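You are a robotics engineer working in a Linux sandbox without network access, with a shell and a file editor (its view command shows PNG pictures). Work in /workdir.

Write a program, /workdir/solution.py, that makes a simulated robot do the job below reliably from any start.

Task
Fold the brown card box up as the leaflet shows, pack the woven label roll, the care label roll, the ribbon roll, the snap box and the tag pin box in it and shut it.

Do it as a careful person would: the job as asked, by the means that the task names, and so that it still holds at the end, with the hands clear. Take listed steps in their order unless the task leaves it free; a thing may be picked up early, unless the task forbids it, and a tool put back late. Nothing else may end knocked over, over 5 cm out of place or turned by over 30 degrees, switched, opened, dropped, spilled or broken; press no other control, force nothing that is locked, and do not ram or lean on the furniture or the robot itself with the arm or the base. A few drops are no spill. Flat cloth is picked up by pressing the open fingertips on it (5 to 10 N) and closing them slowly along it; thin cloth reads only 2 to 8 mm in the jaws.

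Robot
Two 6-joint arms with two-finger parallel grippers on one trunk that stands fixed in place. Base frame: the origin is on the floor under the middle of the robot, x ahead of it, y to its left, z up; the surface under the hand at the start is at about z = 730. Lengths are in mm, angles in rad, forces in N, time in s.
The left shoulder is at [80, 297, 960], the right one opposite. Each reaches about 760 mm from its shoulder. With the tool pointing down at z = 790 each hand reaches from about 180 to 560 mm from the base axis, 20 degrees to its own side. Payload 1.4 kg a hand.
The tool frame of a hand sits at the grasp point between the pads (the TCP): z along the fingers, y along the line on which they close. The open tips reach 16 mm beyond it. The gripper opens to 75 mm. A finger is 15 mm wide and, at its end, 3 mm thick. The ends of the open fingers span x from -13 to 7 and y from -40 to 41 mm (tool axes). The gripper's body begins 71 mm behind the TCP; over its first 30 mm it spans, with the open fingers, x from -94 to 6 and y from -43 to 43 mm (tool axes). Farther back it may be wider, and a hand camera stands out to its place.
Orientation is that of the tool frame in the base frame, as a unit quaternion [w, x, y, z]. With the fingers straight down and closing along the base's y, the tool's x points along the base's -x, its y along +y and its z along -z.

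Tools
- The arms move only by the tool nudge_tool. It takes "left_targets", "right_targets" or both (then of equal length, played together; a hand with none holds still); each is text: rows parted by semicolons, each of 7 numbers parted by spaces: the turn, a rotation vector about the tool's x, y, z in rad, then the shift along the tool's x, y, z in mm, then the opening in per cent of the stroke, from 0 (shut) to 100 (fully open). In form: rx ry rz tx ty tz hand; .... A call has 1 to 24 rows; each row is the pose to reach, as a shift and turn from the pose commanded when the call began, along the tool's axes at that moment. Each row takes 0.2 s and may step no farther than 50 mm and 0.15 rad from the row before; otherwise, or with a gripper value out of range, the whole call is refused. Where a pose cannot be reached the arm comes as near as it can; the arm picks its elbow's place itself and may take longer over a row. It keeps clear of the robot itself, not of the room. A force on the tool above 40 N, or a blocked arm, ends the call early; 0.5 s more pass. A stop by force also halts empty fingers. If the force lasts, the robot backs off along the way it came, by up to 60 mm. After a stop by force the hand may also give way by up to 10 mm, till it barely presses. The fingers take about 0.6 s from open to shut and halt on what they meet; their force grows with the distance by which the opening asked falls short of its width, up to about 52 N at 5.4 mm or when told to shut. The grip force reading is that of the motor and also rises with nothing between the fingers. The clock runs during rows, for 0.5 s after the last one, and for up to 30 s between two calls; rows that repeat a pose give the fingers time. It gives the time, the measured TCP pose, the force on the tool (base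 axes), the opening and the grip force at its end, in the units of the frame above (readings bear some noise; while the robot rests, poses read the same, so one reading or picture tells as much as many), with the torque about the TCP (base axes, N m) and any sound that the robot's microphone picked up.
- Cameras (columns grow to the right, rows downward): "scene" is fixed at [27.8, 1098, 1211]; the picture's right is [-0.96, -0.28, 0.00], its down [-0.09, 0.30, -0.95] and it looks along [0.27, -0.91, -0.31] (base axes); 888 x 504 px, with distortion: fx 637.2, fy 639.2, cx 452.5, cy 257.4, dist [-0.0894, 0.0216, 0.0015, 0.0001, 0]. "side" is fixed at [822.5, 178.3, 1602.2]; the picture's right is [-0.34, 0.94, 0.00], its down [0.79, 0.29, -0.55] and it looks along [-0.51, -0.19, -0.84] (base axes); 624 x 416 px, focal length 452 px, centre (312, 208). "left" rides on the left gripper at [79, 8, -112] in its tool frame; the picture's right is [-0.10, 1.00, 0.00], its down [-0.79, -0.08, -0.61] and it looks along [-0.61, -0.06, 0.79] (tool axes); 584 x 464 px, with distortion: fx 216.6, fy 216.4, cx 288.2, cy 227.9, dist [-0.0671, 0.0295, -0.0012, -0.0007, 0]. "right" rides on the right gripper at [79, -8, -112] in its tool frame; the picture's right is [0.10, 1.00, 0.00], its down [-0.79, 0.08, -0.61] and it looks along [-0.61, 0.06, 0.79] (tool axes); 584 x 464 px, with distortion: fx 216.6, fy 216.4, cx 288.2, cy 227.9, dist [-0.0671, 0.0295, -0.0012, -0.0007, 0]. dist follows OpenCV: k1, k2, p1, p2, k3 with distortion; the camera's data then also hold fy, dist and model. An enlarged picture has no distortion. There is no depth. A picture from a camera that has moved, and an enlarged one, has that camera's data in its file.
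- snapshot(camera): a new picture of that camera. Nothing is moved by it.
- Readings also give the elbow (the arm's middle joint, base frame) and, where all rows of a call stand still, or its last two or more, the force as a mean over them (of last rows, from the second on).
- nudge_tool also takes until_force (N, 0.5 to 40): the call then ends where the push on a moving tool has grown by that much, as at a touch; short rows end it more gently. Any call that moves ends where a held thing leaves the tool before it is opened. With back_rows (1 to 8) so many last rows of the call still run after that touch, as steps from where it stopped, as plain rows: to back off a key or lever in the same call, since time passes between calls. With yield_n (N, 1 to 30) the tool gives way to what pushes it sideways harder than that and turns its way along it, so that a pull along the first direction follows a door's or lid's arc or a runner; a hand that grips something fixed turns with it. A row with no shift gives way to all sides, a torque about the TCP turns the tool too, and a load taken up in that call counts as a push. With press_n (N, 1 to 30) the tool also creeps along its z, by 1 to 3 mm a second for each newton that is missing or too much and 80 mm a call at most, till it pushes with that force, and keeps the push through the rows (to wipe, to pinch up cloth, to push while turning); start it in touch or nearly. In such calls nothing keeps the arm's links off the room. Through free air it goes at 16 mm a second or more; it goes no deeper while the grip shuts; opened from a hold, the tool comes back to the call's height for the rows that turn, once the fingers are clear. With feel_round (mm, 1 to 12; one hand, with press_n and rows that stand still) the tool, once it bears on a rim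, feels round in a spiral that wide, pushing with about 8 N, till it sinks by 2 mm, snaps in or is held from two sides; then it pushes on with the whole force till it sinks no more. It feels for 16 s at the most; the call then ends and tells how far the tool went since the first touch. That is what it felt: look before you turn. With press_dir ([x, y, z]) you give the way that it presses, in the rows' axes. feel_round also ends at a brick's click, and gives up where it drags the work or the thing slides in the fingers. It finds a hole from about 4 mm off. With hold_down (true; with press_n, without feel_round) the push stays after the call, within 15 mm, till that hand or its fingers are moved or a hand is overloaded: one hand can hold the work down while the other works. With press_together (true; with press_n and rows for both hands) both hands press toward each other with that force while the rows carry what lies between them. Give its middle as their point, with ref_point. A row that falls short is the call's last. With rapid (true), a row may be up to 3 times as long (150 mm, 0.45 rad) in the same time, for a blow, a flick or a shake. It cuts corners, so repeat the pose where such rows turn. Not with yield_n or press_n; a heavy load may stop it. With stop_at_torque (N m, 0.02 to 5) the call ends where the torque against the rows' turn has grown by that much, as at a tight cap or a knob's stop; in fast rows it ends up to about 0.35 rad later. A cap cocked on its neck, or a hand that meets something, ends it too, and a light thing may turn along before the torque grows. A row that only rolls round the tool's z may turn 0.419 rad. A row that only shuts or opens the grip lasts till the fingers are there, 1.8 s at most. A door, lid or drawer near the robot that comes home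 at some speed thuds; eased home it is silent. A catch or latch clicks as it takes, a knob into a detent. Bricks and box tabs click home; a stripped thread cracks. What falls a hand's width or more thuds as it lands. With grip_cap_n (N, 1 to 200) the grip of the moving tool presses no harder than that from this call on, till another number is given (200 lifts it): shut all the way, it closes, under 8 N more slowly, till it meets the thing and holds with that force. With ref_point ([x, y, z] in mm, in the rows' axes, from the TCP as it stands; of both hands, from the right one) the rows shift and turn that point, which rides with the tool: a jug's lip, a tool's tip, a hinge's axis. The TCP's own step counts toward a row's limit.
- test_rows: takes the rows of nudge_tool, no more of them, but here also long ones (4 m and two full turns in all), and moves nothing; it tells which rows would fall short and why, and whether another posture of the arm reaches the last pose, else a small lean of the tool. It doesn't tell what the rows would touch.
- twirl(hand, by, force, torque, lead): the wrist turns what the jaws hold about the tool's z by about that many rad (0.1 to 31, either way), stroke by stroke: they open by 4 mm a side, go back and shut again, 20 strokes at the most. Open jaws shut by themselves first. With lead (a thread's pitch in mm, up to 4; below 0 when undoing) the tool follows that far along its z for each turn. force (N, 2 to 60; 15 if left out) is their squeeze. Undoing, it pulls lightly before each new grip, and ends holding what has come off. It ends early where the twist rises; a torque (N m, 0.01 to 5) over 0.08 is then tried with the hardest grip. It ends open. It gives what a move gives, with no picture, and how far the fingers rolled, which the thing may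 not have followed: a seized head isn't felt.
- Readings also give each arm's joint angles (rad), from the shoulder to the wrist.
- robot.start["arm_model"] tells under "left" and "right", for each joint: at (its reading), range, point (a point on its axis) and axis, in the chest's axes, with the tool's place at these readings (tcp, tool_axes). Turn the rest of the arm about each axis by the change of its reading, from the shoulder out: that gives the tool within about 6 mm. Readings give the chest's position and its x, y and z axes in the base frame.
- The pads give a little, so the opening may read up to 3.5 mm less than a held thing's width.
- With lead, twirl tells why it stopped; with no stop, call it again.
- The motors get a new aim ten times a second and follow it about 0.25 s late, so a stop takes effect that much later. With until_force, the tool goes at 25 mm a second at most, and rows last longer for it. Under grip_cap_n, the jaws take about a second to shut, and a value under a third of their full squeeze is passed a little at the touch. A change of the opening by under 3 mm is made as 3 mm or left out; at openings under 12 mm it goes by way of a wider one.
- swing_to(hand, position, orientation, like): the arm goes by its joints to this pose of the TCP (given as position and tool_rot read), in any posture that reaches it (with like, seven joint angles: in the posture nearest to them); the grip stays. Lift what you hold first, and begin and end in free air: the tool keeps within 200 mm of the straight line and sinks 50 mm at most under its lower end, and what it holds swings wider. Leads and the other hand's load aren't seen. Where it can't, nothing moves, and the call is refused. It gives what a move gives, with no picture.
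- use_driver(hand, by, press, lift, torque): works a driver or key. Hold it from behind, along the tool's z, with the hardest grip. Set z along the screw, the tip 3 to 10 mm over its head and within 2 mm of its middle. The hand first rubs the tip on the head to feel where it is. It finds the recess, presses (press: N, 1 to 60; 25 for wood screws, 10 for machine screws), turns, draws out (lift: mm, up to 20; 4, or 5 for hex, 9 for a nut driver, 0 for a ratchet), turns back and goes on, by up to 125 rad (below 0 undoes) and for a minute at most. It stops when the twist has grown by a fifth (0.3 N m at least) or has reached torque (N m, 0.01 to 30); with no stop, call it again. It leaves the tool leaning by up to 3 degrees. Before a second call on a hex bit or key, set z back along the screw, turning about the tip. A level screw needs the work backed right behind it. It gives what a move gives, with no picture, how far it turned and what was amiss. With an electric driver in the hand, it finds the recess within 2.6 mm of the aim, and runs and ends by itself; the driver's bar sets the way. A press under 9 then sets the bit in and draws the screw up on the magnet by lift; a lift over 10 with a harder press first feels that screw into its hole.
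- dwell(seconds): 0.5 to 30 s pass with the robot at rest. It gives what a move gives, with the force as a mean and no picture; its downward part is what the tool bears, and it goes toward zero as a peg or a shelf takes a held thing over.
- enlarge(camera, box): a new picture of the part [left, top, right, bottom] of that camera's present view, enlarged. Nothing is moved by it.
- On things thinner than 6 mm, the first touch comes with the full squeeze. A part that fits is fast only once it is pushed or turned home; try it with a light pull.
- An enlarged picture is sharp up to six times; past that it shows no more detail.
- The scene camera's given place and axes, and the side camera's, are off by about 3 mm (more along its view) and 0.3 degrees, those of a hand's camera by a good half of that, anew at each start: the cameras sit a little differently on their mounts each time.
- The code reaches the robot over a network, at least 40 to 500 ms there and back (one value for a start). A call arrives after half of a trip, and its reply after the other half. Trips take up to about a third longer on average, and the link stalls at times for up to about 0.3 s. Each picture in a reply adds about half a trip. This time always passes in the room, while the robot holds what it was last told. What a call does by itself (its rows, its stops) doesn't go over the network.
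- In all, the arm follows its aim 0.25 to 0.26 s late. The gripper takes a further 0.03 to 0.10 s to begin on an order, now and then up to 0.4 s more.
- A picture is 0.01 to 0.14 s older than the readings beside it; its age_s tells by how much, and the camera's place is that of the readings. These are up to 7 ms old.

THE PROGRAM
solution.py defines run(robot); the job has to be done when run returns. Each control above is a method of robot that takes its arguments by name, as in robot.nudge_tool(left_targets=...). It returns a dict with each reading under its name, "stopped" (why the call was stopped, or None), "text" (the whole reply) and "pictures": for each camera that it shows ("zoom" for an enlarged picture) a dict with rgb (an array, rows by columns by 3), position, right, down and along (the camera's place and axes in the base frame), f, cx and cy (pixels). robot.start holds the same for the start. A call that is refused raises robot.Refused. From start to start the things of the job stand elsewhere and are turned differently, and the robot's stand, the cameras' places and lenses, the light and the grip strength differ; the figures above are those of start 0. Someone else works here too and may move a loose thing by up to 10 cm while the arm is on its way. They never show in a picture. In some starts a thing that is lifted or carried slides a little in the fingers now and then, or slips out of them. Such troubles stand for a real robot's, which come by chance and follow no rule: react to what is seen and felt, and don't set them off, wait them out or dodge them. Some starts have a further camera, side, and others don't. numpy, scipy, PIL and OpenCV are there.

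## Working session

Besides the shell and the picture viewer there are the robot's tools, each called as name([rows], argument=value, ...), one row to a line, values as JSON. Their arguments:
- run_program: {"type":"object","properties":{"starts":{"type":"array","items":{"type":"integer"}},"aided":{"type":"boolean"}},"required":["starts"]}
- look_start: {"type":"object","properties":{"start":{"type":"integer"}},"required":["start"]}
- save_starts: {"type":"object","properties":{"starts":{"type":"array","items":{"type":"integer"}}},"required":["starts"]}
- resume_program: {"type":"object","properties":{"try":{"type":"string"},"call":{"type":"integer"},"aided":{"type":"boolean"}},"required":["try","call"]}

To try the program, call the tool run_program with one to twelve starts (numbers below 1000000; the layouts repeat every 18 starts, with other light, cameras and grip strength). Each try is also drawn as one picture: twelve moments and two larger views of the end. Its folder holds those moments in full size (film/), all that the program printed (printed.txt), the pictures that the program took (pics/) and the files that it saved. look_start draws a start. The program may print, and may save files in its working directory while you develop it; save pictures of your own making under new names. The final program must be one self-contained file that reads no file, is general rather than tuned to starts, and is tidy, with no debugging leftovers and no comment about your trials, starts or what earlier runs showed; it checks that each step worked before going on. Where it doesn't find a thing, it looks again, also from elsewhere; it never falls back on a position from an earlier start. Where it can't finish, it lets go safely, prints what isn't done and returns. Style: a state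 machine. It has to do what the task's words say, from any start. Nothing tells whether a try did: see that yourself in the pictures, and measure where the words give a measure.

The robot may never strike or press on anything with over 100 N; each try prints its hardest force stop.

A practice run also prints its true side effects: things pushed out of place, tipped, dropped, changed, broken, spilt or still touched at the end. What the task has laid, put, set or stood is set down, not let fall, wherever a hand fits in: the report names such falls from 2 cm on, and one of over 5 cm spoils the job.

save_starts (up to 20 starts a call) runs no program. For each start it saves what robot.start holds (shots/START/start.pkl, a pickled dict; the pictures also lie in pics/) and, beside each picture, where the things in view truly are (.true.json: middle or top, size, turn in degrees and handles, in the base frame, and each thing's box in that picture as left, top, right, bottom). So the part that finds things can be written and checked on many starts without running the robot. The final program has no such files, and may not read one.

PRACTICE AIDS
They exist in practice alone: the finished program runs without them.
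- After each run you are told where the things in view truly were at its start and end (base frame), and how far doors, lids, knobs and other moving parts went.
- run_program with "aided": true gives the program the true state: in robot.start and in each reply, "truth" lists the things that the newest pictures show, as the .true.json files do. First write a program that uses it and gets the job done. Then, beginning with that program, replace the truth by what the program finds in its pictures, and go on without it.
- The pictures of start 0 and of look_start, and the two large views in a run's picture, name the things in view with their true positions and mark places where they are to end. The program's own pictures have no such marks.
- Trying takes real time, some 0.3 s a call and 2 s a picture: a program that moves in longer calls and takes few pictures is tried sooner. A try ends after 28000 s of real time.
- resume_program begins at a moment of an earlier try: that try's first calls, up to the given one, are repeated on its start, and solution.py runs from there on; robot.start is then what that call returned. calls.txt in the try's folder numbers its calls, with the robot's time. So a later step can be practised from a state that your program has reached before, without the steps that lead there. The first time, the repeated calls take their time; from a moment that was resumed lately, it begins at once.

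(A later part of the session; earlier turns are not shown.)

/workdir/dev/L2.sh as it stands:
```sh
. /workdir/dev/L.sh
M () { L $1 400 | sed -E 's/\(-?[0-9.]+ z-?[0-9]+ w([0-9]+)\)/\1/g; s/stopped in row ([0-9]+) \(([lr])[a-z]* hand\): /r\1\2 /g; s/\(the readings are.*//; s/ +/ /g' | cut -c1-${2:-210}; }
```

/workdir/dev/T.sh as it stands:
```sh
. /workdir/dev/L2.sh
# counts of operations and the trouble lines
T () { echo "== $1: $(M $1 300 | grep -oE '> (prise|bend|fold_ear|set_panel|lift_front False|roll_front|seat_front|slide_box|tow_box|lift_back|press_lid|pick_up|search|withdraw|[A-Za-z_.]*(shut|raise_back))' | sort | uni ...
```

run_program(starts=[37,38,39,40,41,42,43,44,45,46], aided=true)

```text
start 37: the program ran to its end; ended at 1388 s after 759 calls; force stops 1, the hardest at 40 N; side effects: none; picture: runs/126_start37/film.png
truly, at the start (base frame, mm): brown card box middle [360.0, 204.0, 731.0], turned 172.0 degrees; woven label roll middle [482.0, -118.0, 739.0], turned -84.0 degrees; brown card box inside top [359.0, 202.0, 733.0], turned 172.0 degrees; care label roll middle [565.0, -11.0, 740.0], turned 88.0 degrees; ribbon roll middle [514.0, 71.0, 738.0], turned -3.0 degrees; snap box middle [567.0, 251.0, 740.0], turned -143.0 degrees; tag pin box middle [640.0, 373.0, 740.0], turned 1.0 degrees; brown card box lid flap middle [323.0, -47.0, 731.0], turned to 0.0 degrees (shut 90.0, open 0.0); brown card box lid middle [334.0, 32.0, 731.0], turned to -0.0 degrees (shut 90.0, open 0.0); brown card box right lid wing middle [226.0, 45.0, 731.0], turned to 0.0 degrees (shut 90.0, open 0.0); small square tray middle [320.0, 510.0, 741.0], turned -90.0 degrees; spare label bundle middle [285.0, 622.0, 742.0], turned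 -84.0 degrees; thread reel middle [365.0, 620.0, 757.0], turned 90.0 degrees; brown card box back wall middle [347.0, 115.0, 731.0], turned to -0.0 degrees (shut 90.0, open 0.0); brown card box left lid wing middle [441.0, 13.0, 731.0], turned to 0.0 degrees (shut 90.0, open 0.0); brown card box right back ear middle [229.0, 133.0, 731.0], turned to 0.0 degrees (shut 90.0, open 0.0)
truly, at the end (base frame, mm): brown card box middle [386.0, 25.0, 731.0], turned -176.0 degrees; woven label roll middle [330.0, -5.0, 742.0], turned -66.0 degrees; brown card box inside top [386.0, 23.0, 733.0], turned -176.0 degrees; care label roll middle [386.0, -1.0, 743.0], turned -30.0 degrees; ribbon roll middle [440.0, 6.0, 741.0], turned -178.0 degrees; snap box middle [344.0, 46.0, 743.0], turned -175.0 degrees; tag pin box middle [421.0, 58.0, 743.0], turned -175.0 degrees; small square tray middle [320.0, 510.0, 741.0], turned -90.0 degrees; brown card box wall top middle [381.0, 88.0, 777.0], turned to 86.6 degrees (shut 90.0, open 0.0); brown card box front wall middle [381.0, 91.0, 754.0], turned to 89.4 degrees (shut 90.0, open 0.0); brown card box inner wall middle [382.0, 84.0, 755.0], turned to 92.6 degrees (shut 90.0, open 0.0); brown card box lid flap middle [382.0, 80.0, 752.0], turned to 83.8 degrees (shut 90.0, open 0.0); brown card box right back ear middle [320.0, -44.0, 754.0], turned to 89.6 degrees (shut 90.0, open 0.0); brown card box left front ear middle [449.0, 93.0, 754.0], turned to 89.6 degrees (shut 90.0, open 0.0); thread reel middle [365.0, 620.0, 757.0], turned 90.0 degrees; brown card box back wall middle [391.0, -43.0, 754.0], turned to 87.4 degrees (shut 90.0, open 0.0)
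truly, parts that move: brown card box lid flap turns from 90 (shut) to 0 (open) degrees: 0 at the start, 0 to 114 on the way, 83.8 at the end; brown card box lid turns from 90 (shut) to 0 (open) degrees: -0 at the start, -0.6 to 95.6 on the way, 95.6 at the end; brown card box right lid wing turns from 90 (shut) to 0 (open) degrees: 0 at the start, 0 to 172 on the way, 89.1 at the end; brown card box back wall turns from 90 (shut) to 0 (open) degrees: -0 at the start, -1.4 to 90.6 on the way, 87.4 at the end; brown card box left lid wing turns from 90 (shut) to 0 (open) degrees: 0 at the start, 0 to 172 on the way, 96.8 at the end; brown card box right back ear turns from 90 (shut) to 0 (open) degrees: 0 at the start, -78.9 to 172 on the way, 89.6 at the end; brown card box front wall turns from 90 (shut) to 0 (open) degrees: -0 at the start, -0.2 to 90.7 on the way, 89.4 at the end; brown card box wall top turns from 90 (shut) to 0 (open) degrees: -0 at the start, -0.1 to 98.8 on the way, 86.6 at the end

start 38: the program ran to its end; ended at 1364 s after 810 calls; force stops 0; side effects: none; picture: runs/126_start38/film.png
truly, at the start (base frame, mm): brown card box middle [383.0, 56.0, 731.0], turned 179.0 degrees; woven label roll middle [649.0, -163.0, 739.0], turned -44.0 degrees; brown card box inside top [383.0, 54.0, 733.0], turned 179.0 degrees; care label roll middle [672.0, -25.0, 740.0], turned 43.0 degrees; ribbon roll middle [595.0, 93.0, 738.0], turned 7.0 degrees; snap box middle [587.0, 339.0, 740.0], turned -136.0 degrees; tag pin box middle [645.0, 163.0, 740.0], turned 81.0 degrees; brown card box lid middle [379.0, -117.0, 731.0], turned to -0.0 degrees (shut 90.0, open 0.0); brown card box inner wall middle [386.0, 197.0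, 731.0], turned to 0.0 degrees (shut 90.0, open 0.0); brown card box lid flap middle [377.0, -197.0, 731.0], turned to 0.0 degrees (shut 90.0, open 0.0); brown card box wall top middle [386.0, 171.0, 731.0], turned to -0.0 degrees (shut 90.0, open 0.0); brown card box front wall middle [385.0, 145.0, 731.0], turned to -0.0 degrees (shut 90.0, open 0.0); brown card box right front ear middle [266.0, 151.0, 731.0], turned to -0.0 degrees (shut 90.0, open 0.0); brown card box right lid wing middle [270.0, -117.0, 731.0], turned to 0.0 degrees (shut 90.0, open 0.0); brown card box back wall middle [381.0, -33.0, 731.0], turned to -0.0 degrees (shut 90.0, open 0.0); brown card box left lid wing middle [487.0, -122.0, 731.0], turned to 0.0 degrees (shut 90.0, open 0.0)
truly, at the end (base frame, mm): brown card box middle [381.0, 20.0, 731.0], turned -177.0 degrees; woven label roll middle [381.0, -10.0, 742.0], turned -25.0 degrees; brown card box inside top [381.0, 18.0, 733.0], turned -177.0 degrees; care label roll middle [325.0, -10.0, 743.0], turned 30.0 degrees; ribbon roll middle [439.0, -2.0, 741.0], turned -17.0 degrees; snap box middle [339.0, 49.0, 743.0], turned -178.0 degrees; tag pin box middle [414.0, 50.0, 743.0], turned 3.0 degrees; small square tray middle [370.0, 460.0, 741.0], turned -90.0 degrees; brown card box wall top middle [378.0, 84.0, 777.0], turned to 88.5 degrees (shut 90.0, open 0.0); brown card box right front ear middle [310.0, 81.0, 754.0], turned to 89.6 degrees (shut 90.0, open 0.0); spare label bundle middle [335.0, 572.0, 742.0], turned -84.0 degrees; brown card box front wall middle [378.0, 87.0, 754.0], turned to 89.4 degrees (shut 90.0, open 0.0); brown card box inner wall middle [378.0, 80.0, 755.0], turned to 91.7 degrees (shut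 90.0, open 0.0); thread reel middle [415.0, 570.0, 757.0], turned 90.0 degrees; brown card box lid flap middle [378.0, 76.0, 752.0], turned to 83.1 degrees (shut 90.0, open 0.0); brown card box right back ear middle [312.0, -46.0, 754.0], turned to 89.4 degrees (shut 90.0, open 0.0)
truly, parts that move: brown card box lid turns from 90 (shut) to 0 (open) degrees: -0 at the start, -0.5 to 95.2 on the way, 95.2 at the end; brown card box inner wall turns from 90 (shut) to 0 (open) degrees: 0 at the start, -0.2 to 106.1 on the way, 91.7 at the end; brown card box lid flap turns from 90 (shut) to 0 (open) degrees: 0 at the start, 0 to 118.5 on the way, 83.1 at the end; brown card box wall top turns from 90 (shut) to 0 (open) degrees: -0 at the start, -0.3 to 98.2 on the way, 88.5 at the end; brown card box front wall turns from 90 (shut) to 0 (open) degrees: -0 at the start, -0.6 to 91.2 on the way, 89.4 at the end; brown card box right front ear turns from 90 (shut) to 0 (open) degrees: -0 at the start, -28.4 to 166.3 on the way, 89.6 at the end; brown card box right lid wing turns from 90 (shut) to 0 (open) degrees: 0 at the start, 0 to 172 on the way, 89.7 at the end; brown card box back wall turns from 90 (shut) to 0 (open) degrees: -0 at the start, -1.1 to 90.6 on the way, 87.8 at the end

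start 39: the program ran to its end; ended at 1395 s after 783 calls; force stops 0; side effects: none; picture: runs/126_start39/film.png
truly, at the start (base frame, mm): brown card box middle [426.0, -85.0, 731.0], turned 166.0 degrees; woven label roll middle [621.0, -258.0, 739.0], turned 13.0 degrees; brown card box inside top [426.0, -86.0, 733.0], turned 166.0 degrees; care label roll middle [639.0, -140.0, 740.0], turned 100.0 degrees; ribbon roll middle [678.0, 53.0, 738.0], turned -177.0 degrees; snap box middle [488.0, 138.0, 740.0], turned -102.0 degrees; tag pin box middle [638.0, -40.0, 740.0], turned -68.0 degrees; brown card box right front ear middle [333.0, 33.0, 731.0], turned to -0.0 degrees (shut 90.0, open 0.0); brown card box right back ear middle [289.0, -142.0, 731.0], turned to 0.0 degrees (shut 90.0, open 0.0); brown card box right side middle [311.0, -56.0, 731.0], turned to 0.0 degrees (shut 90.0, open 0.0); brown card box inner wall middle [460.0, 52.0, 731.0], turned to 0.0 degrees (shut 90.0, open 0.0); brown card box wall top middle [454.0, 27.0, 731.0], turned to -0.0 degrees (shut 90.0, open 0.0); brown card box right lid wing middle [278.0, -229.0, 731.0], turned to 0.0 degrees (shut 90.0, open 0.0); brown card box front wall middle [448.0, 2.0, 731.0], turned to -0.0 degrees (shut 90.0, open 0.0); brown card box back wall middle [405.0, -171.0, 731.0], turned to -0.0 degrees (shut 90.0, open 0.0); brown card box lid middle [384.0, -253.0, 731.0], turned to -0.0 degrees (shut 90.0, open 0.0)
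truly, at the end (base frame, mm): brown card box middle [381.0, 27.0, 731.0], turned -177.0 degrees; woven label roll middle [378.0, -1.0, 742.0], turned 47.0 degrees; brown card box inside top [381.0, 26.0, 733.0], turned -177.0 degrees; care label roll middle [438.0, 3.0, 743.0], turned 28.0 degrees; ribbon roll middle [324.0, -6.0, 741.0], turned 111.0 degrees; snap box middle [335.0, 50.0, 743.0], turned -179.0 degrees; tag pin box middle [416.0, 54.0, 743.0], turned 2.0 degrees; small square tray middle [370.0, 360.0, 741.0], turned -90.0 degrees; spare label bundle middle [335.0, 472.0, 742.0], turned -84.0 degrees; thread reel middle [415.0, 470.0, 757.0], turned 90.0 degrees; brown card box wall top middle [377.0, 91.0, 777.0], turned to 88.6 degrees (shut 90.0, open 0.0); brown card box right front ear middle [310.0, 87.0, 754.0], turned to 89.6 degrees (shut 90.0, open 0.0); brown card box front wall middle [377.0, 94.0, 754.0], turned to 89.3 degrees (shut 90.0, open 0.0); brown card box inner wall middle [378.0, 87.0, 755.0], turned to 90.5 degrees (shut 90.0, open 0.0); brown card box lid flap middle [378.0, 82.0, 752.0], turned to 84.0 degrees (shut 90.0, open 0.0); brown card box left front ear middle [445.0, 94.0, 754.0], turned to 89.6 degrees (shut 90.0, open 0.0)
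truly, parts that move: brown card box right front ear turns from 90 (shut) to 0 (open) degrees: -0 at the start, -78.9 to 160.1 on the way, 89.6 at the end; brown card box right back ear turns from 90 (shut) to 0 (open) degrees: 0 at the start, -78.8 to 172 on the way, 89.5 at the end; brown card box right side turns from 90 (shut) to 0 (open) degrees: 0 at the start, 0 to 161.4 on the way, 90.3 at the end; brown card box inner wall turns from 90 (shut) to 0 (open) degrees: 0 at the start, 0 to 101 on the way, 90.5 at the end; brown card box wall top turns from 90 (shut) to 0 (open) degrees: -0 at the start, -0.1 to 98.8 on the way, 88.6 at the end; brown card box right lid wing turns from 90 (shut) to 0 (open) degrees: 0 at the start, 0 to 172 on the way, 90.1 at the end; brown card box front wall turns from 90 (shut) to 0 (open) degrees: -0 at the start, -0.2 to 91.4 on the way, 89.3 at the end; brown card box back wall turns from 90 (shut) to 0 (open) degrees: -0 at the start, -0.9 to 90.7 on the way, 87.4 at the end

start 40: the program ran to its end; ended at 1164 s after 679 calls; force stops 0; side effects: none; picture: runs/126_start40/film.png
truly, at the start (base frame, mm): brown card box middle [379.0, 28.0, 731.0], turned 177.0 degrees; woven label roll middle [491.0, -284.0, 739.0], turned 12.0 degrees; brown card box inside top [379.0, 26.0, 733.0], turned 177.0 degrees; care label roll middle [602.0, -163.0, 740.0], turned -83.0 degrees; ribbon roll middle [576.0, 24.0, 738.0], turned -171.0 degrees; snap box middle [693.0, 242.0, 740.0], turned 122.0 degrees; tag pin box middle [600.0, 124.0, 740.0], turned -125.0 degrees; brown card box inner wall middle [386.0, 168.0, 731.0], turned to 0.0 degrees (shut 90.0, open 0.0); brown card box wall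 top middle [384.0, 143.0, 731.0], turned to -0.0 degrees (shut 90.0, open 0.0); brown card box front wall middle [383.0, 117.0, 731.0], turned to -0.0 degrees (shut 90.0, open 0.0); brown card box right front ear middle [264.0, 125.0, 731.0], turned to -0.0 degrees (shut 90.0, open 0.0); brown card box left front ear middle [502.0, 114.0, 731.0], turned to -0.0 degrees (shut 90.0, open 0.0); brown card box right side middle [260.0, 33.0, 731.0], turned to 0.0 degrees (shut 90.0, open 0.0); small square tray middle [370.0, 410.0, 741.0], turned -90.0 degrees; brown card box left side middle [498.0, 22.0, 731.0], turned to 0.0 degrees (shut 90.0, open 0.0); brown card box back wall middle [375.0, -62.0, 731.0], turned to -0.0 degrees (shut 90.0, open 0.0)
truly, at the end (base frame, mm): brown card box middle [385.0, 26.0, 731.0], turned -176.0 degrees; woven label roll middle [330.0, -5.0, 742.0], turned 60.0 degrees; brown card box inside top [385.0, 24.0, 733.0], turned -176.0 degrees; care label roll middle [385.0, -4.0, 743.0], turned -64.0 degrees; ribbon roll middle [440.0, 6.0, 741.0], turned -150.0 degrees; snap box middle [343.0, 52.0, 743.0], turned 4.0 degrees; tag pin box middle [416.0, 58.0, 743.0], turned -175.0 degrees; small square tray middle [370.0, 410.0, 741.0], turned -90.0 degrees; spare label bundle middle [335.0, 522.0, 742.0], turned -84.0 degrees; thread reel middle [415.0, 520.0, 757.0], turned 90.0 degrees; brown card box wall top middle [380.0, 90.0, 777.0], turned to 86.8 degrees (shut 90.0, open 0.0); brown card box right front ear middle [313.0, 84.0, 754.0], turned to 89.6 degrees (shut 90.0, open 0.0); brown card box front wall middle [380.0, 93.0, 754.0], turned to 89.4 degrees (shut 90.0, open 0.0); brown card box inner wall middle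 [381.0, 86.0, 755.0], turned to 92.2 degrees (shut 90.0, open 0.0); brown card box lid flap middle [381.0, 81.0, 752.0], turned to 84.2 degrees (shut 90.0, open 0.0); brown card box left front ear middle [448.0, 94.0, 754.0], turned to 89.6 degrees (shut 90.0, open 0.0)
truly, parts that move: brown card box inner wall turns from 90 (shut) to 0 (open) degrees: 0 at the start, -0.6 to 111.5 on the way, 92.2 at the end; brown card box wall top turns from 90 (shut) to 0 (open) degrees: -0 at the start, -0.1 to 98.9 on the way, 86.8 at the end; brown card box front wall turns from 90 (shut) to 0 (open) degrees: -0 at the start, -0.1 to 91.3 on the way, 89.4 at the end; brown card box right front ear turns from 90 (shut) to 0 (open) degrees: -0 at the start, -78.9 to 166.1 on the way, 89.6 at the end; brown card box left front ear turns from 90 (shut) to 0 (open) degrees: -0 at the start, -27.4 to 149 on the way, 89.6 at the end; brown card box right side turns from 90 (shut) to 0 (open) degrees: 0 at the start, 0 to 161.2 on the way, 89.2 at the end; brown card box left side turns from 90 (shut) to 0 (open) degrees: 0 at the start, 0 to 149.1 on the way, 89.1 at the end; brown card box back wall turns from 90 (shut) to 0 (open) degrees: -0 at the start, -1.4 to 90.6 on the way, 87.4 at the end

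start 41: the program ran to its end; ended at 1499 s after 730 calls; force stops 0; side effects: none; picture: runs/126_start41/film.png
truly, at the start (base frame, mm): brown card box middle [327.0, 156.0, 731.0], turned 165.0 degrees; woven label roll middle [448.0, -174.0, 739.0], turned -93.0 degrees; brown card box inside top [327.0, 154.0, 733.0], turned 165.0 degrees; care label roll middle [504.0, -13.0, 740.0], turned 75.0 degrees; ribbon roll middle [549.0, 77.0, 738.0], turned 100.0 degrees; snap box middle [524.0, 168.0, 740.0], turned 53.0 degrees; tag pin box middle [537.0, 280.0, 740.0], turned 174.0 degrees; brown card box lid middle [283.0, -12.0, 731.0], turned to -0.0 degrees (shut 90.0, open 0.0); brown card box lid flap middle [263.0, -89.0, 731.0], turned to 0.0 degrees (shut 90.0, open 0.0); brown card box left lid wing middle [387.0, -42.0, 731.0], turned to 0.0 degrees (shut 90.0, open 0.0); brown card box right lid wing middle [177.0, 13.0, 731.0], turned to 0.0 degrees (shut 90.0, open 0.0); brown card box back wall middle [304.0, 70.0, 731.0], turned to -0.0 degrees (shut 90.0, open 0.0); brown card box left back ear middle [420.0, 40.0, 731.0], turned to 0.0 degrees (shut 90.0, open 0.0); brown card box front wall middle [350.0, 242.0, 731.0], turned to -0.0 degrees (shut 90.0, open 0.0); brown card box right back ear middle [189.0, 100.0, 731.0], turned to 0.0 degrees (shut 90.0, open 0.0); brown card box wall top middle [356.0, 267.0, 731.0], turned to -0.0 degrees (shut 90.0, open 0.0)
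truly, at the end (base frame, mm): brown card box middle [392.0, 27.0, 731.0], turned -176.0 degrees; woven label roll middle [336.0, -3.0, 742.0], turned -60.0 degrees; brown card box inside top [392.0, 25.0, 733.0], turned -176.0 degrees; care label roll middle [389.0, -1.0, 743.0], turned 94.0 degrees; ribbon roll middle [448.0, 4.0, 741.0], turned 73.0 degrees; snap box middle [349.0, 48.0, 743.0], turned -175.0 degrees; tag pin box middle [426.0, 56.0, 743.0], turned 3.0 degrees; small square tray middle [270.0, 510.0, 741.0], turned -90.0 degrees; brown card box wall top middle [387.0, 90.0, 777.0], turned to 88.4 degrees (shut 90.0, open 0.0); brown card box right front ear middle [319.0, 85.0, 754.0], turned to 89.6 degrees (shut 90.0, open 0.0); brown card box front wall middle [387.0, 94.0, 754.0], turned to 89.3 degrees (shut 90.0, open 0.0); brown card box inner wall middle [387.0, 86.0, 755.0], turned to 90.7 degrees (shut 90.0, open 0.0); brown card box lid flap middle [388.0, 82.0, 752.0], turned to 84.2 degrees (shut 90.0, open 0.0); folded yellow t-shirt middle [475.0, 551.0, 761.0], turned -89.0 degrees; brown card box right back ear middle [325.0, -42.0, 754.0], turned to 89.4 degrees (shut 90.0, open 0.0); brown card box left front ear middle [455.0, 95.0, 754.0], turned to 89.6 degrees (shut 90.0, open 0.0)
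truly, parts that move: brown card box lid turns from 90 (shut) to 0 (open) degrees: -0 at the start, -4.8 to 95.4 on the way, 95.4 at the end; brown card box lid flap turns from 90 (shut) to 0 (open) degrees: 0 at the start, 0 to 116.5 on the way, 84.2 at the end; brown card box left lid wing turns from 90 (shut) to 0 (open) degrees: 0 at the start, 0 to 172 on the way, 95.9 at the end; brown card box right lid wing turns from 90 (shut) to 0 (open) degrees: 0 at the start, 0 to 172 on the way, 89.7 at the end; brown card box back wall turns from 90 (shut) to 0 (open) degrees: -0 at the start, -1.5 to 90.7 on the way, 87.4 at the end; brown card box left back ear turns from 90 (shut) to 0 (open) degrees: 0 at the start, -78.8 to 154.5 on the way, 89.4 at the end; brown card box front wall turns from 90 (shut) to 0 (open) degrees: -0 at the start, -0.1 to 90.6 on the way, 89.3 at the end; brown card box right back ear turns from 90 (shut) to 0 (open) degrees: 0 at the start, -78.8 to 171.8 on the way, 89.4 at the end

start 42: the program ran to its end; ended at 268 s after 188 calls; force stops 0; side effects: none; picture: runs/126_start42/film.png
truly, at the start (base frame, mm): brown card box middle [326.0, 84.0, 731.0], turned 149.0 degrees; woven label roll middle [503.0, -229.0, 739.0], turned -2.0 degrees; brown card box inside top [325.0, 82.0, 733.0], turned 149.0 degrees; care label roll middle [425.0, -132.0, 740.0], turned 92.0 degrees; ribbon roll middle [532.0, -12.0, 738.0], turned 151.0 degrees; snap box middle [551.0, 72.0, 740.0], turned 71.0 degrees; tag pin box middle [546.0, 265.0, 740.0], turned -179.0 degrees; brown card box front wall middle [372.0, 160.0, 731.0], turned to -0.0 degrees (shut 90.0, open 0.0); brown card box wall top middle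 [385.0, 183.0, 731.0], turned to -0.0 degrees (shut 90.0, open 0.0); brown card box left lid wing middle [330.0, -123.0, 731.0], turned to 0.0 degrees (shut 90.0, open 0.0); brown card box inner wall middle [398.0, 205.0, 731.0], turned to -0.0 degrees (shut 90.0, open 0.0); brown card box right front ear middle [271.0, 223.0, 731.0], turned to -0.0 degrees (shut 90.0, open 0.0); brown card box left back ear middle [383.0, -53.0, 731.0], turned to 0.0 degrees (shut 90.0, open 0.0); brown card box right side middle [224.0, 144.0, 731.0], turned to 0.0 degrees (shut 90.0, open 0.0); brown card box left front ear middle [476.0, 102.0, 731.0], turned to -0.0 degrees (shut 90.0, open 0.0); brown card box lid middle [238.0, -65.0, 731.0], turned to -0.0 degrees (shut 90.0, open 0.0)
truly, at the end (base frame, mm): brown card box middle [326.0, 84.0, 731.0], turned 149.0 degrees; woven label roll middle [461.0, -318.0, 739.0], turned -33.0 degrees; brown card box inside top [325.0, 82.0, 733.0], turned 149.0 degrees; care label roll middle [388.0, -291.0, 740.0], turned 36.0 degrees; ribbon roll middle [558.0, -306.0, 738.0], turned 120.0 degrees; snap box middle [460.0, 264.0, 740.0], turned 150.0 degrees; tag pin box middle [546.0, 265.0, 740.0], turned -179.0 degrees; small square tray middle [270.0, 410.0, 741.0], turned -90.0 degrees; brown card box right front ear middle [271.0, 223.0, 731.0], turned to -0.0 degrees (shut 90.0, open 0.0); thread reel middle [315.0, 520.0, 757.0], turned 90.0 degrees; brown card box inner wall middle [398.0, 205.0, 731.0], turned to -0.0 degrees (shut 90.0, open 0.0); brown card box wall top middle [385.0, 183.0, 731.0], turned to -0.0 degrees (shut 90.0, open 0.0); spare label bundle middle [235.0, 522.0, 742.0], turned -84.0 degrees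; folded yellow t-shirt middle [475.0, 450.0, 761.0], turned -89.0 degrees; brown card box front wall middle [372.0, 160.0, 731.0], turned to -0.0 degrees (shut 90.0, open 0.0); brown card box right side middle [224.0, 144.0, 731.0], turned to 0.0 degrees (shut 90.0, open 0.0)
truly, parts that move: brown card box front wall turns from 90 (shut) to 0 (open) degrees: -0 at the start, -0 to -0 on the way, -0 at the end; brown card box wall top turns from 90 (shut) to 0 (open) degrees: -0 at the start, -0 to -0 on the way, -0 at the end; brown card box left lid wing turns from 90 (shut) to 0 (open) degrees: 0 at the start, 0 to 0 on the way, 0 at the end; brown card box inner wall turns from 90 (shut) to 0 (open) degrees: -0 at the start, -0 to -0 on the way, -0 at the end; brown card box right front ear turns from 90 (shut) to 0 (open) degrees: -0 at the start, -0 to -0 on the way, -0 at the end; brown card box left back ear turns from 90 (shut) to 0 (open) degrees: 0 at the start, 0 to 0 on the way, 0 at the end; brown card box right side turns from 90 (shut) to 0 (open) degrees: 0 at the start, 0 to 0 on the way, 0 at the end; brown card box left front ear turns from 90 (shut) to 0 (open) degrees: -0 at the start, -0 to -0 on the way, -0 at the end

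start 43: the program ran to its end; ended at 1150 s after 654 calls; force stops 0; side effects: none; picture: runs/126_start43/film.png
truly, at the start (base frame, mm): brown card box middle [428.0, -28.0, 731.0], turned -174.0 degrees; woven label roll middle [641.0, 102.0, 739.0], turned -88.0 degrees; brown card box inside top [428.0, -30.0, 733.0], turned -174.0 degrees; care label roll middle [599.0, -294.0, 740.0], turned 52.0 degrees; ribbon roll middle [630.0, -89.0, 738.0], turned 119.0 degrees; snap box middle [524.0, 220.0, 740.0], turned 90.0 degrees; tag pin box middle [632.0, -18.0, 740.0], turned 92.0 degrees; brown card box right back ear middle [319.0, -129.0, 731.0], turned to 0.0 degrees (shut 90.0, open 0.0); brown card box back wall middle [437.0, -117.0, 731.0], turned to -0.0 degrees (shut 90.0, open 0.0); brown card box right lid wing middle [338.0, -215.0, 731.0], turned to 0.0 degrees (shut 90.0, open 0.0); brown card box inner wall middle [413.0, 111.0, 731.0], turned to 0.0 degrees (shut 90.0, open 0.0); brown card box lid middle [446.0, -201.0, 731.0], turned to -0.0 degrees (shut 90.0, open 0.0); brown card box wall top middle [415.0, 86.0, 731.0], turned to -0.0 degrees (shut 90.0, open 0.0); brown card box right side middle [309.0, -41.0, 731.0], turned to 0.0 degrees (shut 90.0, open 0.0); brown card box front wall middle [418.0, 60.0, 731.0], turned to -0.0 degrees (shut 90.0, open 0.0); brown card box right front ear middle [300.0, 50.0, 731.0], turned to -0.0 degrees (shut 90.0, open 0.0)
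truly, at the end (base frame, mm): brown card box middle [377.0, 15.0, 731.0], turned -177.0 degrees; woven label roll middle [375.0, -7.0, 742.0], turned -130.0 degrees; brown card box inside top [377.0, 14.0, 733.0], turned -177.0 degrees; care label roll middle [321.0, -15.0, 743.0], turned 27.0 degrees; ribbon roll middle [431.0, -8.0, 741.0], turned 49.0 degrees; snap box middle [335.0, 41.0, 743.0], turned 3.0 degrees; tag pin box middle [410.0, 48.0, 743.0], turned 3.0 degrees; small square tray middle [370.0, 360.0, 741.0], turned -90.0 degrees; spare label bundle middle [335.0, 472.0, 742.0], turned -84.0 degrees; thread reel middle [415.0, 470.0, 757.0], turned 90.0 degrees; brown card box wall top middle [374.0, 79.0, 777.0], turned to 88.6 degrees (shut 90.0, open 0.0); brown card box right front ear middle [306.0, 74.0, 754.0], turned to 89.6 degrees (shut 90.0, open 0.0); brown card box front wall middle [373.0, 82.0, 754.0], turned to 89.4 degrees (shut 90.0, open 0.0); brown card box inner wall middle [374.0, 75.0, 755.0], turned to 90.7 degrees (shut 90.0, open 0.0); brown card box lid flap middle [374.0, 70.0, 752.0], turned to 83.7 degrees (shut 90.0, open 0.0); brown card box right back ear middle [310.0, -52.0, 754.0], turned to 89.5 degrees (shut 90.0, open 0.0)
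truly, parts that move: brown card box right back ear turns from 90 (shut) to 0 (open) degrees: 0 at the start, -78.9 to 168.3 on the way, 89.5 at the end; brown card box back wall turns from 90 (shut) to 0 (open) degrees: -0 at the start, -1.5 to 90.6 on the way, 87.4 at the end; brown card box right lid wing turns from 90 (shut) to 0 (open) degrees: 0 at the start, 0 to 172 on the way, 90 at the end; brown card box inner wall turns from 90 (shut) to 0 (open) degrees: 0 at the start, -0.3 to 111 on the way, 90.7 at the end; brown card box lid turns from 90 (shut) to 0 (open) degrees: -0 at the start, -0.4 to 95.6 on the way, 95.6 at the end; brown card box wall top turns from 90 (shut) to 0 (open) degrees: -0 at the start, -0.4 to 98.9 on the way, 88.6 at the end; brown card box right side turns from 90 (shut) to 0 (open) degrees: 0 at the start, 0 to 161.4 on the way, 90.2 at the end; brown card box front wall turns from 90 (shut) to 0 (open) degrees: -0 at the start, -0.3 to 90.9 on the way, 89.4 at the end

start 44: the program ran to its end; ended at 1236 s after 710 calls; force stops 1, the hardest at 40 N; side effects: none; picture: runs/126_start44/film.png
truly, at the start (base frame, mm): brown card box middle [393.0, 201.0, 731.0], turned 152.0 degrees; woven label roll middle [548.0, -100.0, 739.0], turned -9.0 degrees; brown card box inside top [392.0, 200.0, 733.0], turned 152.0 degrees; care label roll middle [549.0, 34.0, 740.0], turned 64.0 degrees; ribbon roll middle [640.0, 119.0, 738.0], turned -74.0 degrees; snap box middle [622.0, 363.0, 740.0], turned -149.0 degrees; tag pin box middle [557.0, 140.0, 740.0], turned 65.0 degrees; brown card box front wall middle [434.0, 280.0, 731.0], turned to -0.0 degrees (shut 90.0, open 0.0); brown card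 box lid flap middle [276.0, -23.0, 731.0], turned to 0.0 degrees (shut 90.0, open 0.0); brown card box wall top middle [446.0, 303.0, 731.0], turned to -0.0 degrees (shut 90.0, open 0.0); brown card box right front ear middle [329.0, 338.0, 731.0], turned to -0.0 degrees (shut 90.0, open 0.0); brown card box inner wall middle [458.0, 326.0, 731.0], turned to 0.0 degrees (shut 90.0, open 0.0); brown card box right side middle [287.0, 256.0, 731.0], turned to 0.0 degrees (shut 90.0, open 0.0); brown card box left lid wing middle [408.0, -5.0, 731.0], turned to 0.0 degrees (shut 90.0, open 0.0); brown card box lid middle [313.0, 48.0, 731.0], turned to -0.0 degrees (shut 90.0, open 0.0); brown card box back wall middle [351.0, 122.0, 731.0], turned to -0.0 degrees (shut 90.0, open 0.0)
truly, at the end (base frame, mm): brown card box middle [378.0, 28.0, 731.0], turned -177.0 degrees; woven label roll middle [324.0, 2.0, 742.0], turned -6.0 degrees; brown card box inside top [378.0, 26.0, 733.0], turned -177.0 degrees; care label roll middle [378.0, 0.0, 743.0], turned 53.0 degrees; ribbon roll middle [433.0, 7.0, 741.0], turned -86.0 degrees; snap box middle [338.0, 53.0, 743.0], turned 3.0 degrees; tag pin box middle [413.0, 61.0, 743.0], turned 4.0 degrees; small square tray middle [320.0, 510.0, 741.0], turned -90.0 degrees; brown card box wall top middle [374.0, 91.0, 777.0], turned to 88.9 degrees (shut 90.0, open 0.0); brown card box right front ear middle [307.0, 87.0, 754.0], turned to 89.6 degrees (shut 90.0, open 0.0); brown card box front wall middle [374.0, 94.0, 754.0], turned to 89.3 degrees (shut 90.0, open 0.0); brown card box inner wall middle [374.0, 87.0, 755.0], turned to 90.2 degrees (shut 90.0, open 0.0); brown card box lid flap middle [375.0, 83.0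, 753.0], turned to 84.4 degrees (shut 90.0, open 0.0); brown card box left front ear middle [442.0, 95.0, 754.0], turned to 89.6 degrees (shut 90.0, open 0.0); brown card box right back ear middle [311.0, -40.0, 754.0], turned to 89.5 degrees (shut 90.0, open 0.0); thread reel middle [365.0, 620.0, 757.0], turned 90.0 degrees
truly, parts that move: brown card box front wall turns from 90 (shut) to 0 (open) degrees: -0 at the start, -0.1 to 91.2 on the way, 89.3 at the end; brown card box lid flap turns from 90 (shut) to 0 (open) degrees: 0 at the start, 0 to 114.2 on the way, 84.4 at the end; brown card box wall top turns from 90 (shut) to 0 (open) degrees: -0 at the start, -0.2 to 98.8 on the way, 88.9 at the end; brown card box right front ear turns from 90 (shut) to 0 (open) degrees: -0 at the start, -78.9 to 169.7 on the way, 89.6 at the end; brown card box inner wall turns from 90 (shut) to 0 (open) degrees: 0 at the start, 0 to 108.5 on the way, 90.2 at the end; brown card box right side turns from 90 (shut) to 0 (open) degrees: 0 at the start, 0 to 161.3 on the way, 90.5 at the end; brown card box left lid wing turns from 90 (shut) to 0 (open) degrees: 0 at the start, 0 to 172 on the way, 97.2 at the end; brown card box lid turns from 90 (shut) to 0 (open) degrees: -0 at the start, -3.6 to 95.2 on the way, 95.2 at the end

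start 45: the program ran to its end; ended at 1186 s after 698 calls; force stops 0; side effects: none; picture: runs/126_start45/film.png
truly, at the start (base frame, mm): brown card box middle [417.0, 161.0, 731.0], turned 155.0 degrees; woven label roll middle [667.0, -96.0, 739.0], turned -137.0 degrees; brown card box inside top [416.0, 160.0, 733.0], turned 155.0 degrees; care label roll middle [659.0, 0.0, 740.0], turned 82.0 degrees; ribbon roll middle [518.0, -154.0, 738.0], turned 57.0 degrees; snap box middle [638.0, 89.0, 740.0], turned 14.0 degrees; tag pin box middle [667.0, 268.0, 740.0], turned 68.0 degrees; brown card box right side middle [309.0, 212.0, 731.0], turned to 0.0 degrees (shut 90.0, open 0.0); brown card box lid flap middle [309.0, -67.0, 731.0], turned to 0.0 degrees (shut 90.0, open 0.0); brown card box right front ear middle [348.0, 295.0, 731.0], turned to -0.0 degrees (shut 90.0, open 0.0); brown card box right back ear middle [272.0, 132.0, 731.0], turned to 0.0 degrees (shut 90.0, open 0.0); brown card box lid middle [343.0, 5.0, 731.0], turned to -0.0 degrees (shut 90.0, open 0.0); brown card box front wall middle [455.0, 242.0, 731.0], turned to -0.0 degrees (shut 90.0, open 0.0); brown card box left lid wing middle [440.0, -44.0, 731.0], turned to 0.0 degrees (shut 90.0, open 0.0); brown card box wall top middle [466.0, 266.0, 731.0], turned to -0.0 degrees (shut 90.0, open 0.0); brown card box back wall middle [379.0, 81.0, 731.0], turned to -0.0 degrees (shut 90.0, open 0.0)
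truly, at the end (base frame, mm): brown card box middle [376.0, 24.0, 731.0], turned -177.0 degrees; woven label roll middle [375.0, -2.0, 742.0], turned -118.0 degrees; brown card box inside top [376.0, 23.0, 733.0], turned -177.0 degrees; care label roll middle [320.0, 1.0, 743.0], turned 130.0 degrees; ribbon roll middle [429.0, 0.0, 741.0], turned 82.0 degrees; snap box middle [336.0, 51.0, 743.0], turned 3.0 degrees; tag pin box middle [410.0, 55.0, 743.0], turned 3.0 degrees; small square tray middle [370.0, 510.0, 741.0], turned -90.0 degrees; brown card box wall top middle [373.0, 88.0, 777.0], turned to 88.0 degrees (shut 90.0, open 0.0); brown card box right front ear middle [305.0, 84.0, 754.0], turned to 89.6 degrees (shut 90.0, open 0.0); brown card box front wall middle [372.0, 91.0, 754.0], turned to 89.3 degrees (shut 90.0, open 0.0); brown card box inner wall middle [373.0, 84.0, 755.0], turned to 91.1 degrees (shut 90.0, open 0.0); brown card box lid flap middle [373.0, 80.0, 752.0], turned to 84.2 degrees (shut 90.0, open 0.0); brown card box left front ear middle [440.0, 92.0, 754.0], turned to 89.6 degrees (shut 90.0, open 0.0); brown card box right back ear middle [309.0, -43.0, 754.0], turned to 89.8 degrees (shut 90.0, open 0.0); spare label bundle middle [335.0, 622.0, 742.0], turned -84.0 degrees
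truly, parts that move: brown card box right side turns from 90 (shut) to 0 (open) degrees: 0 at the start, 0 to 148.9 on the way, 89.1 at the end; brown card box lid flap turns from 90 (shut) to 0 (open) degrees: 0 at the start, 0 to 115 on the way, 84.2 at the end; brown card box right front ear turns from 90 (shut) to 0 (open) degrees: -0 at the start, -26.9 to 160.8 on the way, 89.6 at the end; brown card box right back ear turns from 90 (shut) to 0 (open) degrees: 0 at the start, -27 to 169.9 on the way, 89.8 at the end; brown card box lid turns from 90 (shut) to 0 (open) degrees: -0 at the start, -6.8 to 95.4 on the way, 95.4 at the end; brown card box front wall turns from 90 (shut) to 0 (open) degrees: -0 at the start, -0.3 to 91.9 on the way, 89.3 at the end; brown card box left lid wing turns from 90 (shut) to 0 (open) degrees: 0 at the start, 0 to 172 on the way, 96.5 at the end; brown card box wall top turns from 90 (shut) to 0 (open) degrees: -0 at the start, -0.1 to 97.1 on the way, 88 at the end

start 46: the program ran to its end; ended at 1920 s after 1064 calls; force stops 1, the hardest at 40 N; side effects: none; picture: runs/126_start46/film.png
truly, at the start (base frame, mm): brown card box middle [418.0, -44.0, 731.0], turned 176.0 degrees; woven label roll middle [628.0, -319.0, 739.0], turned -4.0 degrees; brown card box inside top [418.0, -46.0, 733.0], turned 176.0 degrees; care label roll middle [598.0, -217.0, 740.0], turned 139.0 degrees; ribbon roll middle [644.0, 24.0, 738.0], turned -57.0 degrees; snap box middle [565.0, 168.0, 740.0], turned 119.0 degrees; tag pin box middle [660.0, 167.0, 740.0], turned 49.0 degrees; brown card box back wall middle [411.0, -133.0, 731.0], turned to -0.0 degrees (shut 90.0, open 0.0); brown card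 box right back ear middle [293.0, -124.0, 731.0], turned to 0.0 degrees (shut 90.0, open 0.0); brown card box lid middle [405.0, -217.0, 731.0], turned to -0.0 degrees (shut 90.0, open 0.0); brown card box right lid wing middle [296.0, -212.0, 731.0], turned to 0.0 degrees (shut 90.0, open 0.0); brown card box right side middle [299.0, -35.0, 731.0], turned to 0.0 degrees (shut 90.0, open 0.0); brown card box lid flap middle [399.0, -296.0, 731.0], turned to 0.0 degrees (shut 90.0, open 0.0); brown card box left back ear middle [530.0, -141.0, 731.0], turned to 0.0 degrees (shut 90.0, open 0.0); brown card box left lid wing middle [513.0, -228.0, 731.0], turned to 0.0 degrees (shut 90.0, open 0.0); spare label bundle middle [385.0, 472.0, 742.0], turned -84.0 degrees
truly, at the end (base frame, mm): brown card box middle [390.0, 23.0, 731.0], turned -177.0 degrees; woven label roll middle [388.0, -8.0, 742.0], turned 14.0 degrees; brown card box inside top [390.0, 21.0, 733.0], turned -177.0 degrees; care label roll middle [446.0, -2.0, 743.0], turned 82.0 degrees; ribbon roll middle [335.0, -2.0, 741.0], turned -85.0 degrees; snap box middle [348.0, 47.0, 743.0], turned 7.0 degrees; tag pin box middle [426.0, 51.0, 743.0], turned 3.0 degrees; small square tray middle [420.0, 360.0, 741.0], turned -90.0 degrees; spare label bundle middle [385.0, 472.0, 742.0], turned -84.0 degrees; thread reel middle [465.0, 470.0, 757.0], turned 90.0 degrees; brown card box wall top middle [387.0, 86.0, 777.0], turned to 85.5 degrees (shut 90.0, open 0.0); brown card box right front ear middle [319.0, 82.0, 754.0], turned to 89.6 degrees (shut 90.0, open 0.0); brown card box front wall middle [386.0, 90.0, 754.0], turned to 89.4 degrees (shut 90.0, open 0.0); brown card box inner wall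 middle [387.0, 83.0, 755.0], turned to 93.7 degrees (shut 90.0, open 0.0); brown card box lid flap middle [387.0, 78.0, 752.0], turned to 84.0 degrees (shut 90.0, open 0.0); brown card box right back ear middle [323.0, -44.0, 754.0], turned to 89.8 degrees (shut 90.0, open 0.0)
truly, parts that move: brown card box back wall turns from 90 (shut) to 0 (open) degrees: -0 at the start, -1.2 to 90.6 on the way, 87.6 at the end; brown card box right back ear turns from 90 (shut) to 0 (open) degrees: 0 at the start, -26.9 to 172 on the way, 89.8 at the end; brown card box lid turns from 90 (shut) to 0 (open) degrees: -0 at the start, -0.3 to 95.4 on the way, 95.4 at the end; brown card box right lid wing turns from 90 (shut) to 0 (open) degrees: 0 at the start, 0 to 172 on the way, 90 at the end; brown card box right side turns from 90 (shut) to 0 (open) degrees: 0 at the start, 0 to 148.9 on the way, 89 at the end; brown card box lid flap turns from 90 (shut) to 0 (open) degrees: 0 at the start, 0 to 111.1 on the way, 84 at the end; brown card box left back ear turns from 90 (shut) to 0 (open) degrees: 0 at the start, -11.7 to 147.8 on the way, 89.4 at the end; brown card box left lid wing turns from 90 (shut) to 0 (open) degrees: 0 at the start, 0 to 172 on the way, 96.3 at the end
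```

```bash
cd /workdir; . dev/T.sh; for d in runs/126_*; do T $d 170; done 2>&1 | cut -c1-200 | head -150
```

```text
== runs/126_start37: bend6 fold_ear6 lift_back1 lift_front1 pick_up11 prise5 roll_front2 search1 seat_front2 set_panel2 slide_box3 tow_box3 withdraw3 DONE 759 1387.5
> pick_up (care label roll,right,31,0.524) MISS@42 clr
clear: the care label roll has moved
> pick_up (care label roll,right,24,0) MISS@51 clr
clear: the care label roll has moved
[392]> roll_front L s25 (0,0,1,0) R s15 gap36 @406 heard: click, click STOP@408 r2r the force
front: stopped: r2r the force on the tool passed its limit at 40 N 
== runs/126_start38: bend7 fold_ear9 lift_back1 lift_front1 pick_up8 prise6 roll_front2 search1 seat_front1 set_panel4 slide_box3 tow_box4 withdraw2 DONE 810 1364.3
[506]> bend flap 125 R s25 (55,-0.15,-1,0.2) L s25 gap34 LOOK@510 0.991 (0.291,0.991) [0.1 2 1 ]
cover: the box has moved
> pick_up (ribbon roll,left,31,6.02) MISS@680 rr
pack: the ribbon roll has moved
== runs/126_start39: bend7 fold_ear8 lift_back1 lift_front1 pick_up8 prise7 roll_front1 search1 seat_front1 set_panel4 slide_box3 tow_box4 withdraw1 DONE 783 1394.9
[511]> bend flap 125 R s25 (55,0,-1,0.2) L s9 gap35 LOOK@515 1 (0.354,1) [0.5 -0.3 -0 ]
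cover: the box has moved
== runs/126_start40: bend5 fold_ear5 lift_back1 lift_front1 pick_up7 prise5 roll_front2 search1 seat_front2 set_panel3 slide_box3 tow_box3 DONE 679 1163.9
== runs/126_start41: bend7 fold_ear6 lift_back1 lift_front1 pick_up9 prise5 roll_front1 search1 seat_front1 set_panel2 slide_box4 tow_box3 DONE 730 1499.2
== runs/126_start42: pick_up6 search1 slide_box10 withdraw12 Not done: could not fold the right side (state sides). The lid is open. Still to pack: wov
> pick_up (care label roll,right,0,0.524) MISS@94 clr
clear: the care label roll has moved
> pick_up (care label roll,right,0,4.97) MISS@103 clr
clear: the care label roll has moved
[125]> slide_box 
sides: the hands cannot get there together
[131]> slide_box 
sides: the hands cannot get there together
[137]> slide_box 
sides: the hands cannot get there together
[143]> slide_box 
sides: the hands cannot get there together
[149]> slide_box 
sides: the hands cannot get there together
[155]> slide_box 
sides: the hands cannot get there together
[161]> slide_box 
sides: the hands cannot get there together
[167]> slide_box 
sides: the hands cannot get there together
[173]> slide_box 
sides: the hands cannot get there together
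[179]> slide_box 
sides: the hands cannot get there together
== runs/126_start43: bend6 fold_ear5 lift_back1 lift_front1 pick_up6 prise5 roll_front1 search1 seat_front1 set_panel3 slide_box3 tow_box4 DONE 654 1150.1
== runs/126_start44: bend5 fold_ear6 lift_back1 lift_front1 pick_up9 prise6 roll_front1 search1 seat_front1 set_panel4 slide_box2 tow_box3 withdraw1 DONE 710 1235.9
> prise right wing R s25 (0,0,1,0) 75 75 STOP@390 r2r the force
cover: stopped: r2r the force on the tool passed its limit at 40 N 
== runs/126_start45: bend5 fold_ear5 lift_back1 lift_front1 pick_up10 prise5 roll_front1 search2 seat_front1 set_panel3 slide_box3 tow_box3 withdraw1 DONE 698 1185.4
> set_down None way n22 zmax130 s19 to [440 4 733] @553 heard: thud
pack: stopped: r2r the held thing left the tool; the commanded pose is now the measured one
== runs/126_start46: bend8 fold_ear8 lift_back1 lift_front5 pick_up11 prise7 roll_front6 search1 seat_front1 set_panel4 slide_box4 tow_box4 withdraw5 DONE 1064 1920.3
[138]> bend left side 170 L s11 (25,-0.15,1,0.2) R s25 gap29 LOOK@141 0.972 (0.674,0.972) STOP@142 r11l the force
sides: stopped: r11l the force on the tool passed its limit at 40 N 
> lift_front True L s25 (0,0,1,0) R s15 gap32 LOOK@388 0.525 (0.525,0.507,0.486) LOOK@388 0.462 (0.437,0.442,0.462) [-11.2 1.7 -0.6]
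front: the box does not look as expected
> lift_front True L s25 (15,0,1,0) R s15 gap33 LOOK@431 0.5 (0.5,0.458,0.455) LOOK@431 0.504 (0.442,0.504,0.504) [-11.3 1.2 -0.1]
front: the box does not look as expected
> lift_front True L s25 (0,0,1,0) R s15 gap32 LOOK@474 0.518 (0.518,0.463,0.474) LOOK@474 0.454 (0.415,0.454,0.454) [-11.7 1.5 -0.6]
front: the box does not look as expected
> pick_up (snap box,left,47,4.71) 
pack: the fingers did not get round the snap box
```

```bash
cd /workdir && . dev/T.sh; M runs/126_start42 200 | sed -n 1,26p; ls runs/126_start42 | tr '\n' ' '; cat dev/off.py
```

```text
 [0] s1.00 l0.99 r1.00 l0.99 r1.00 l1.00 l0.99 l1.00 r1.01 r0.98 r0.98 edge None edge None edge 328 edge None
> search ITEM@41 sb 1.22 [8 -12] -87.5 = ()
[41]hold snap box spot (left,24,4.71) s14
> pick_up (snap box,left,24,4.71)
> set_down way n11 zmax35 s25 to [468 259 730]
[57]hold ribbon roll spot (right,24,0.524) s14
> pick_up (ribbon roll,right,24,0.524)
> set_down way n15 zmax35 s25 to [564 -305 730]
[73]hold woven label roll spot (right,0,0.262) s14
> pick_up (woven label roll,right,0,0.262)
> set_down way n6 zmax35 s25 to [468 -317 730]
[89]hold care label roll spot (right,0,0.524) s14
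> pick_up (care label roll,right,0,0.524) MISS@94 clr
clear: the care label roll has moved
> withdraw 329,80,150 
[100]hold care label roll spot (right,0,4.97) s14
> pick_up (care label roll,right,0,4.97) MISS@103 clr
clear: the care label roll has moved
> withdraw 329,80,150 
[109]hold care label roll spot (right,0,0.262) s14
> pick_up (care label roll,right,0,0.262)
> set_down way n5 zmax35 s25 to [396 -293 730]
[125]> slide_box 
sides: the hands cannot get there together
> withdraw 330,80,150 
[131]> slide_box 
calls.txt film film.png i0033.pkl i0037.pkl i0041.pkl i0044.pkl i0046.pkl i0060.pkl i0062.pkl i0076.pkl i0078.pkl i0092.pkl i0094.pkl i0103.pkl i0112.pkl i0114.pkl m0100.pkl m0109.pkl m0131.pkl m0137.pkl m0143.pkl m0149.pkl m0155.pkl m0161.pkl m0167.pkl m0173.pkl m0179.pkl m0185.pkl offs.npy pics printed.txt s0000.pkl s0041.pkl s0057.pkl s0073.pkl s0089.pkl s0100.pkl s0109.pkl s0125.pkl s0131.pkl s0137.pkl s0143.pkl s0149.pkl s0155.pkl s0161.pkl s0167.pkl s0173.pkl s0179.pkl s0185.pkl solution.py """offline helpers: state(file) -> Job with that state; plan-only by raising at approach"""
from mload import *
class Halt(BaseException): pass
def state(f):
    d=pickle.load(open(f,'rb'));j=Job(R);c=j.cell;b=c.belief
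    for k in 'commanded heading adrift near_edge far_bound right_bound left_bound items packed variety reply'.split(): setattr(c,k,d[k])
    c.wanted={h:Row(*w) for h,w in d['wanted'].items()};b.mean,b.cov,b.mount=d['mean'],d['cov'],d['mount'];c.variety=0
    return j,c,b
```

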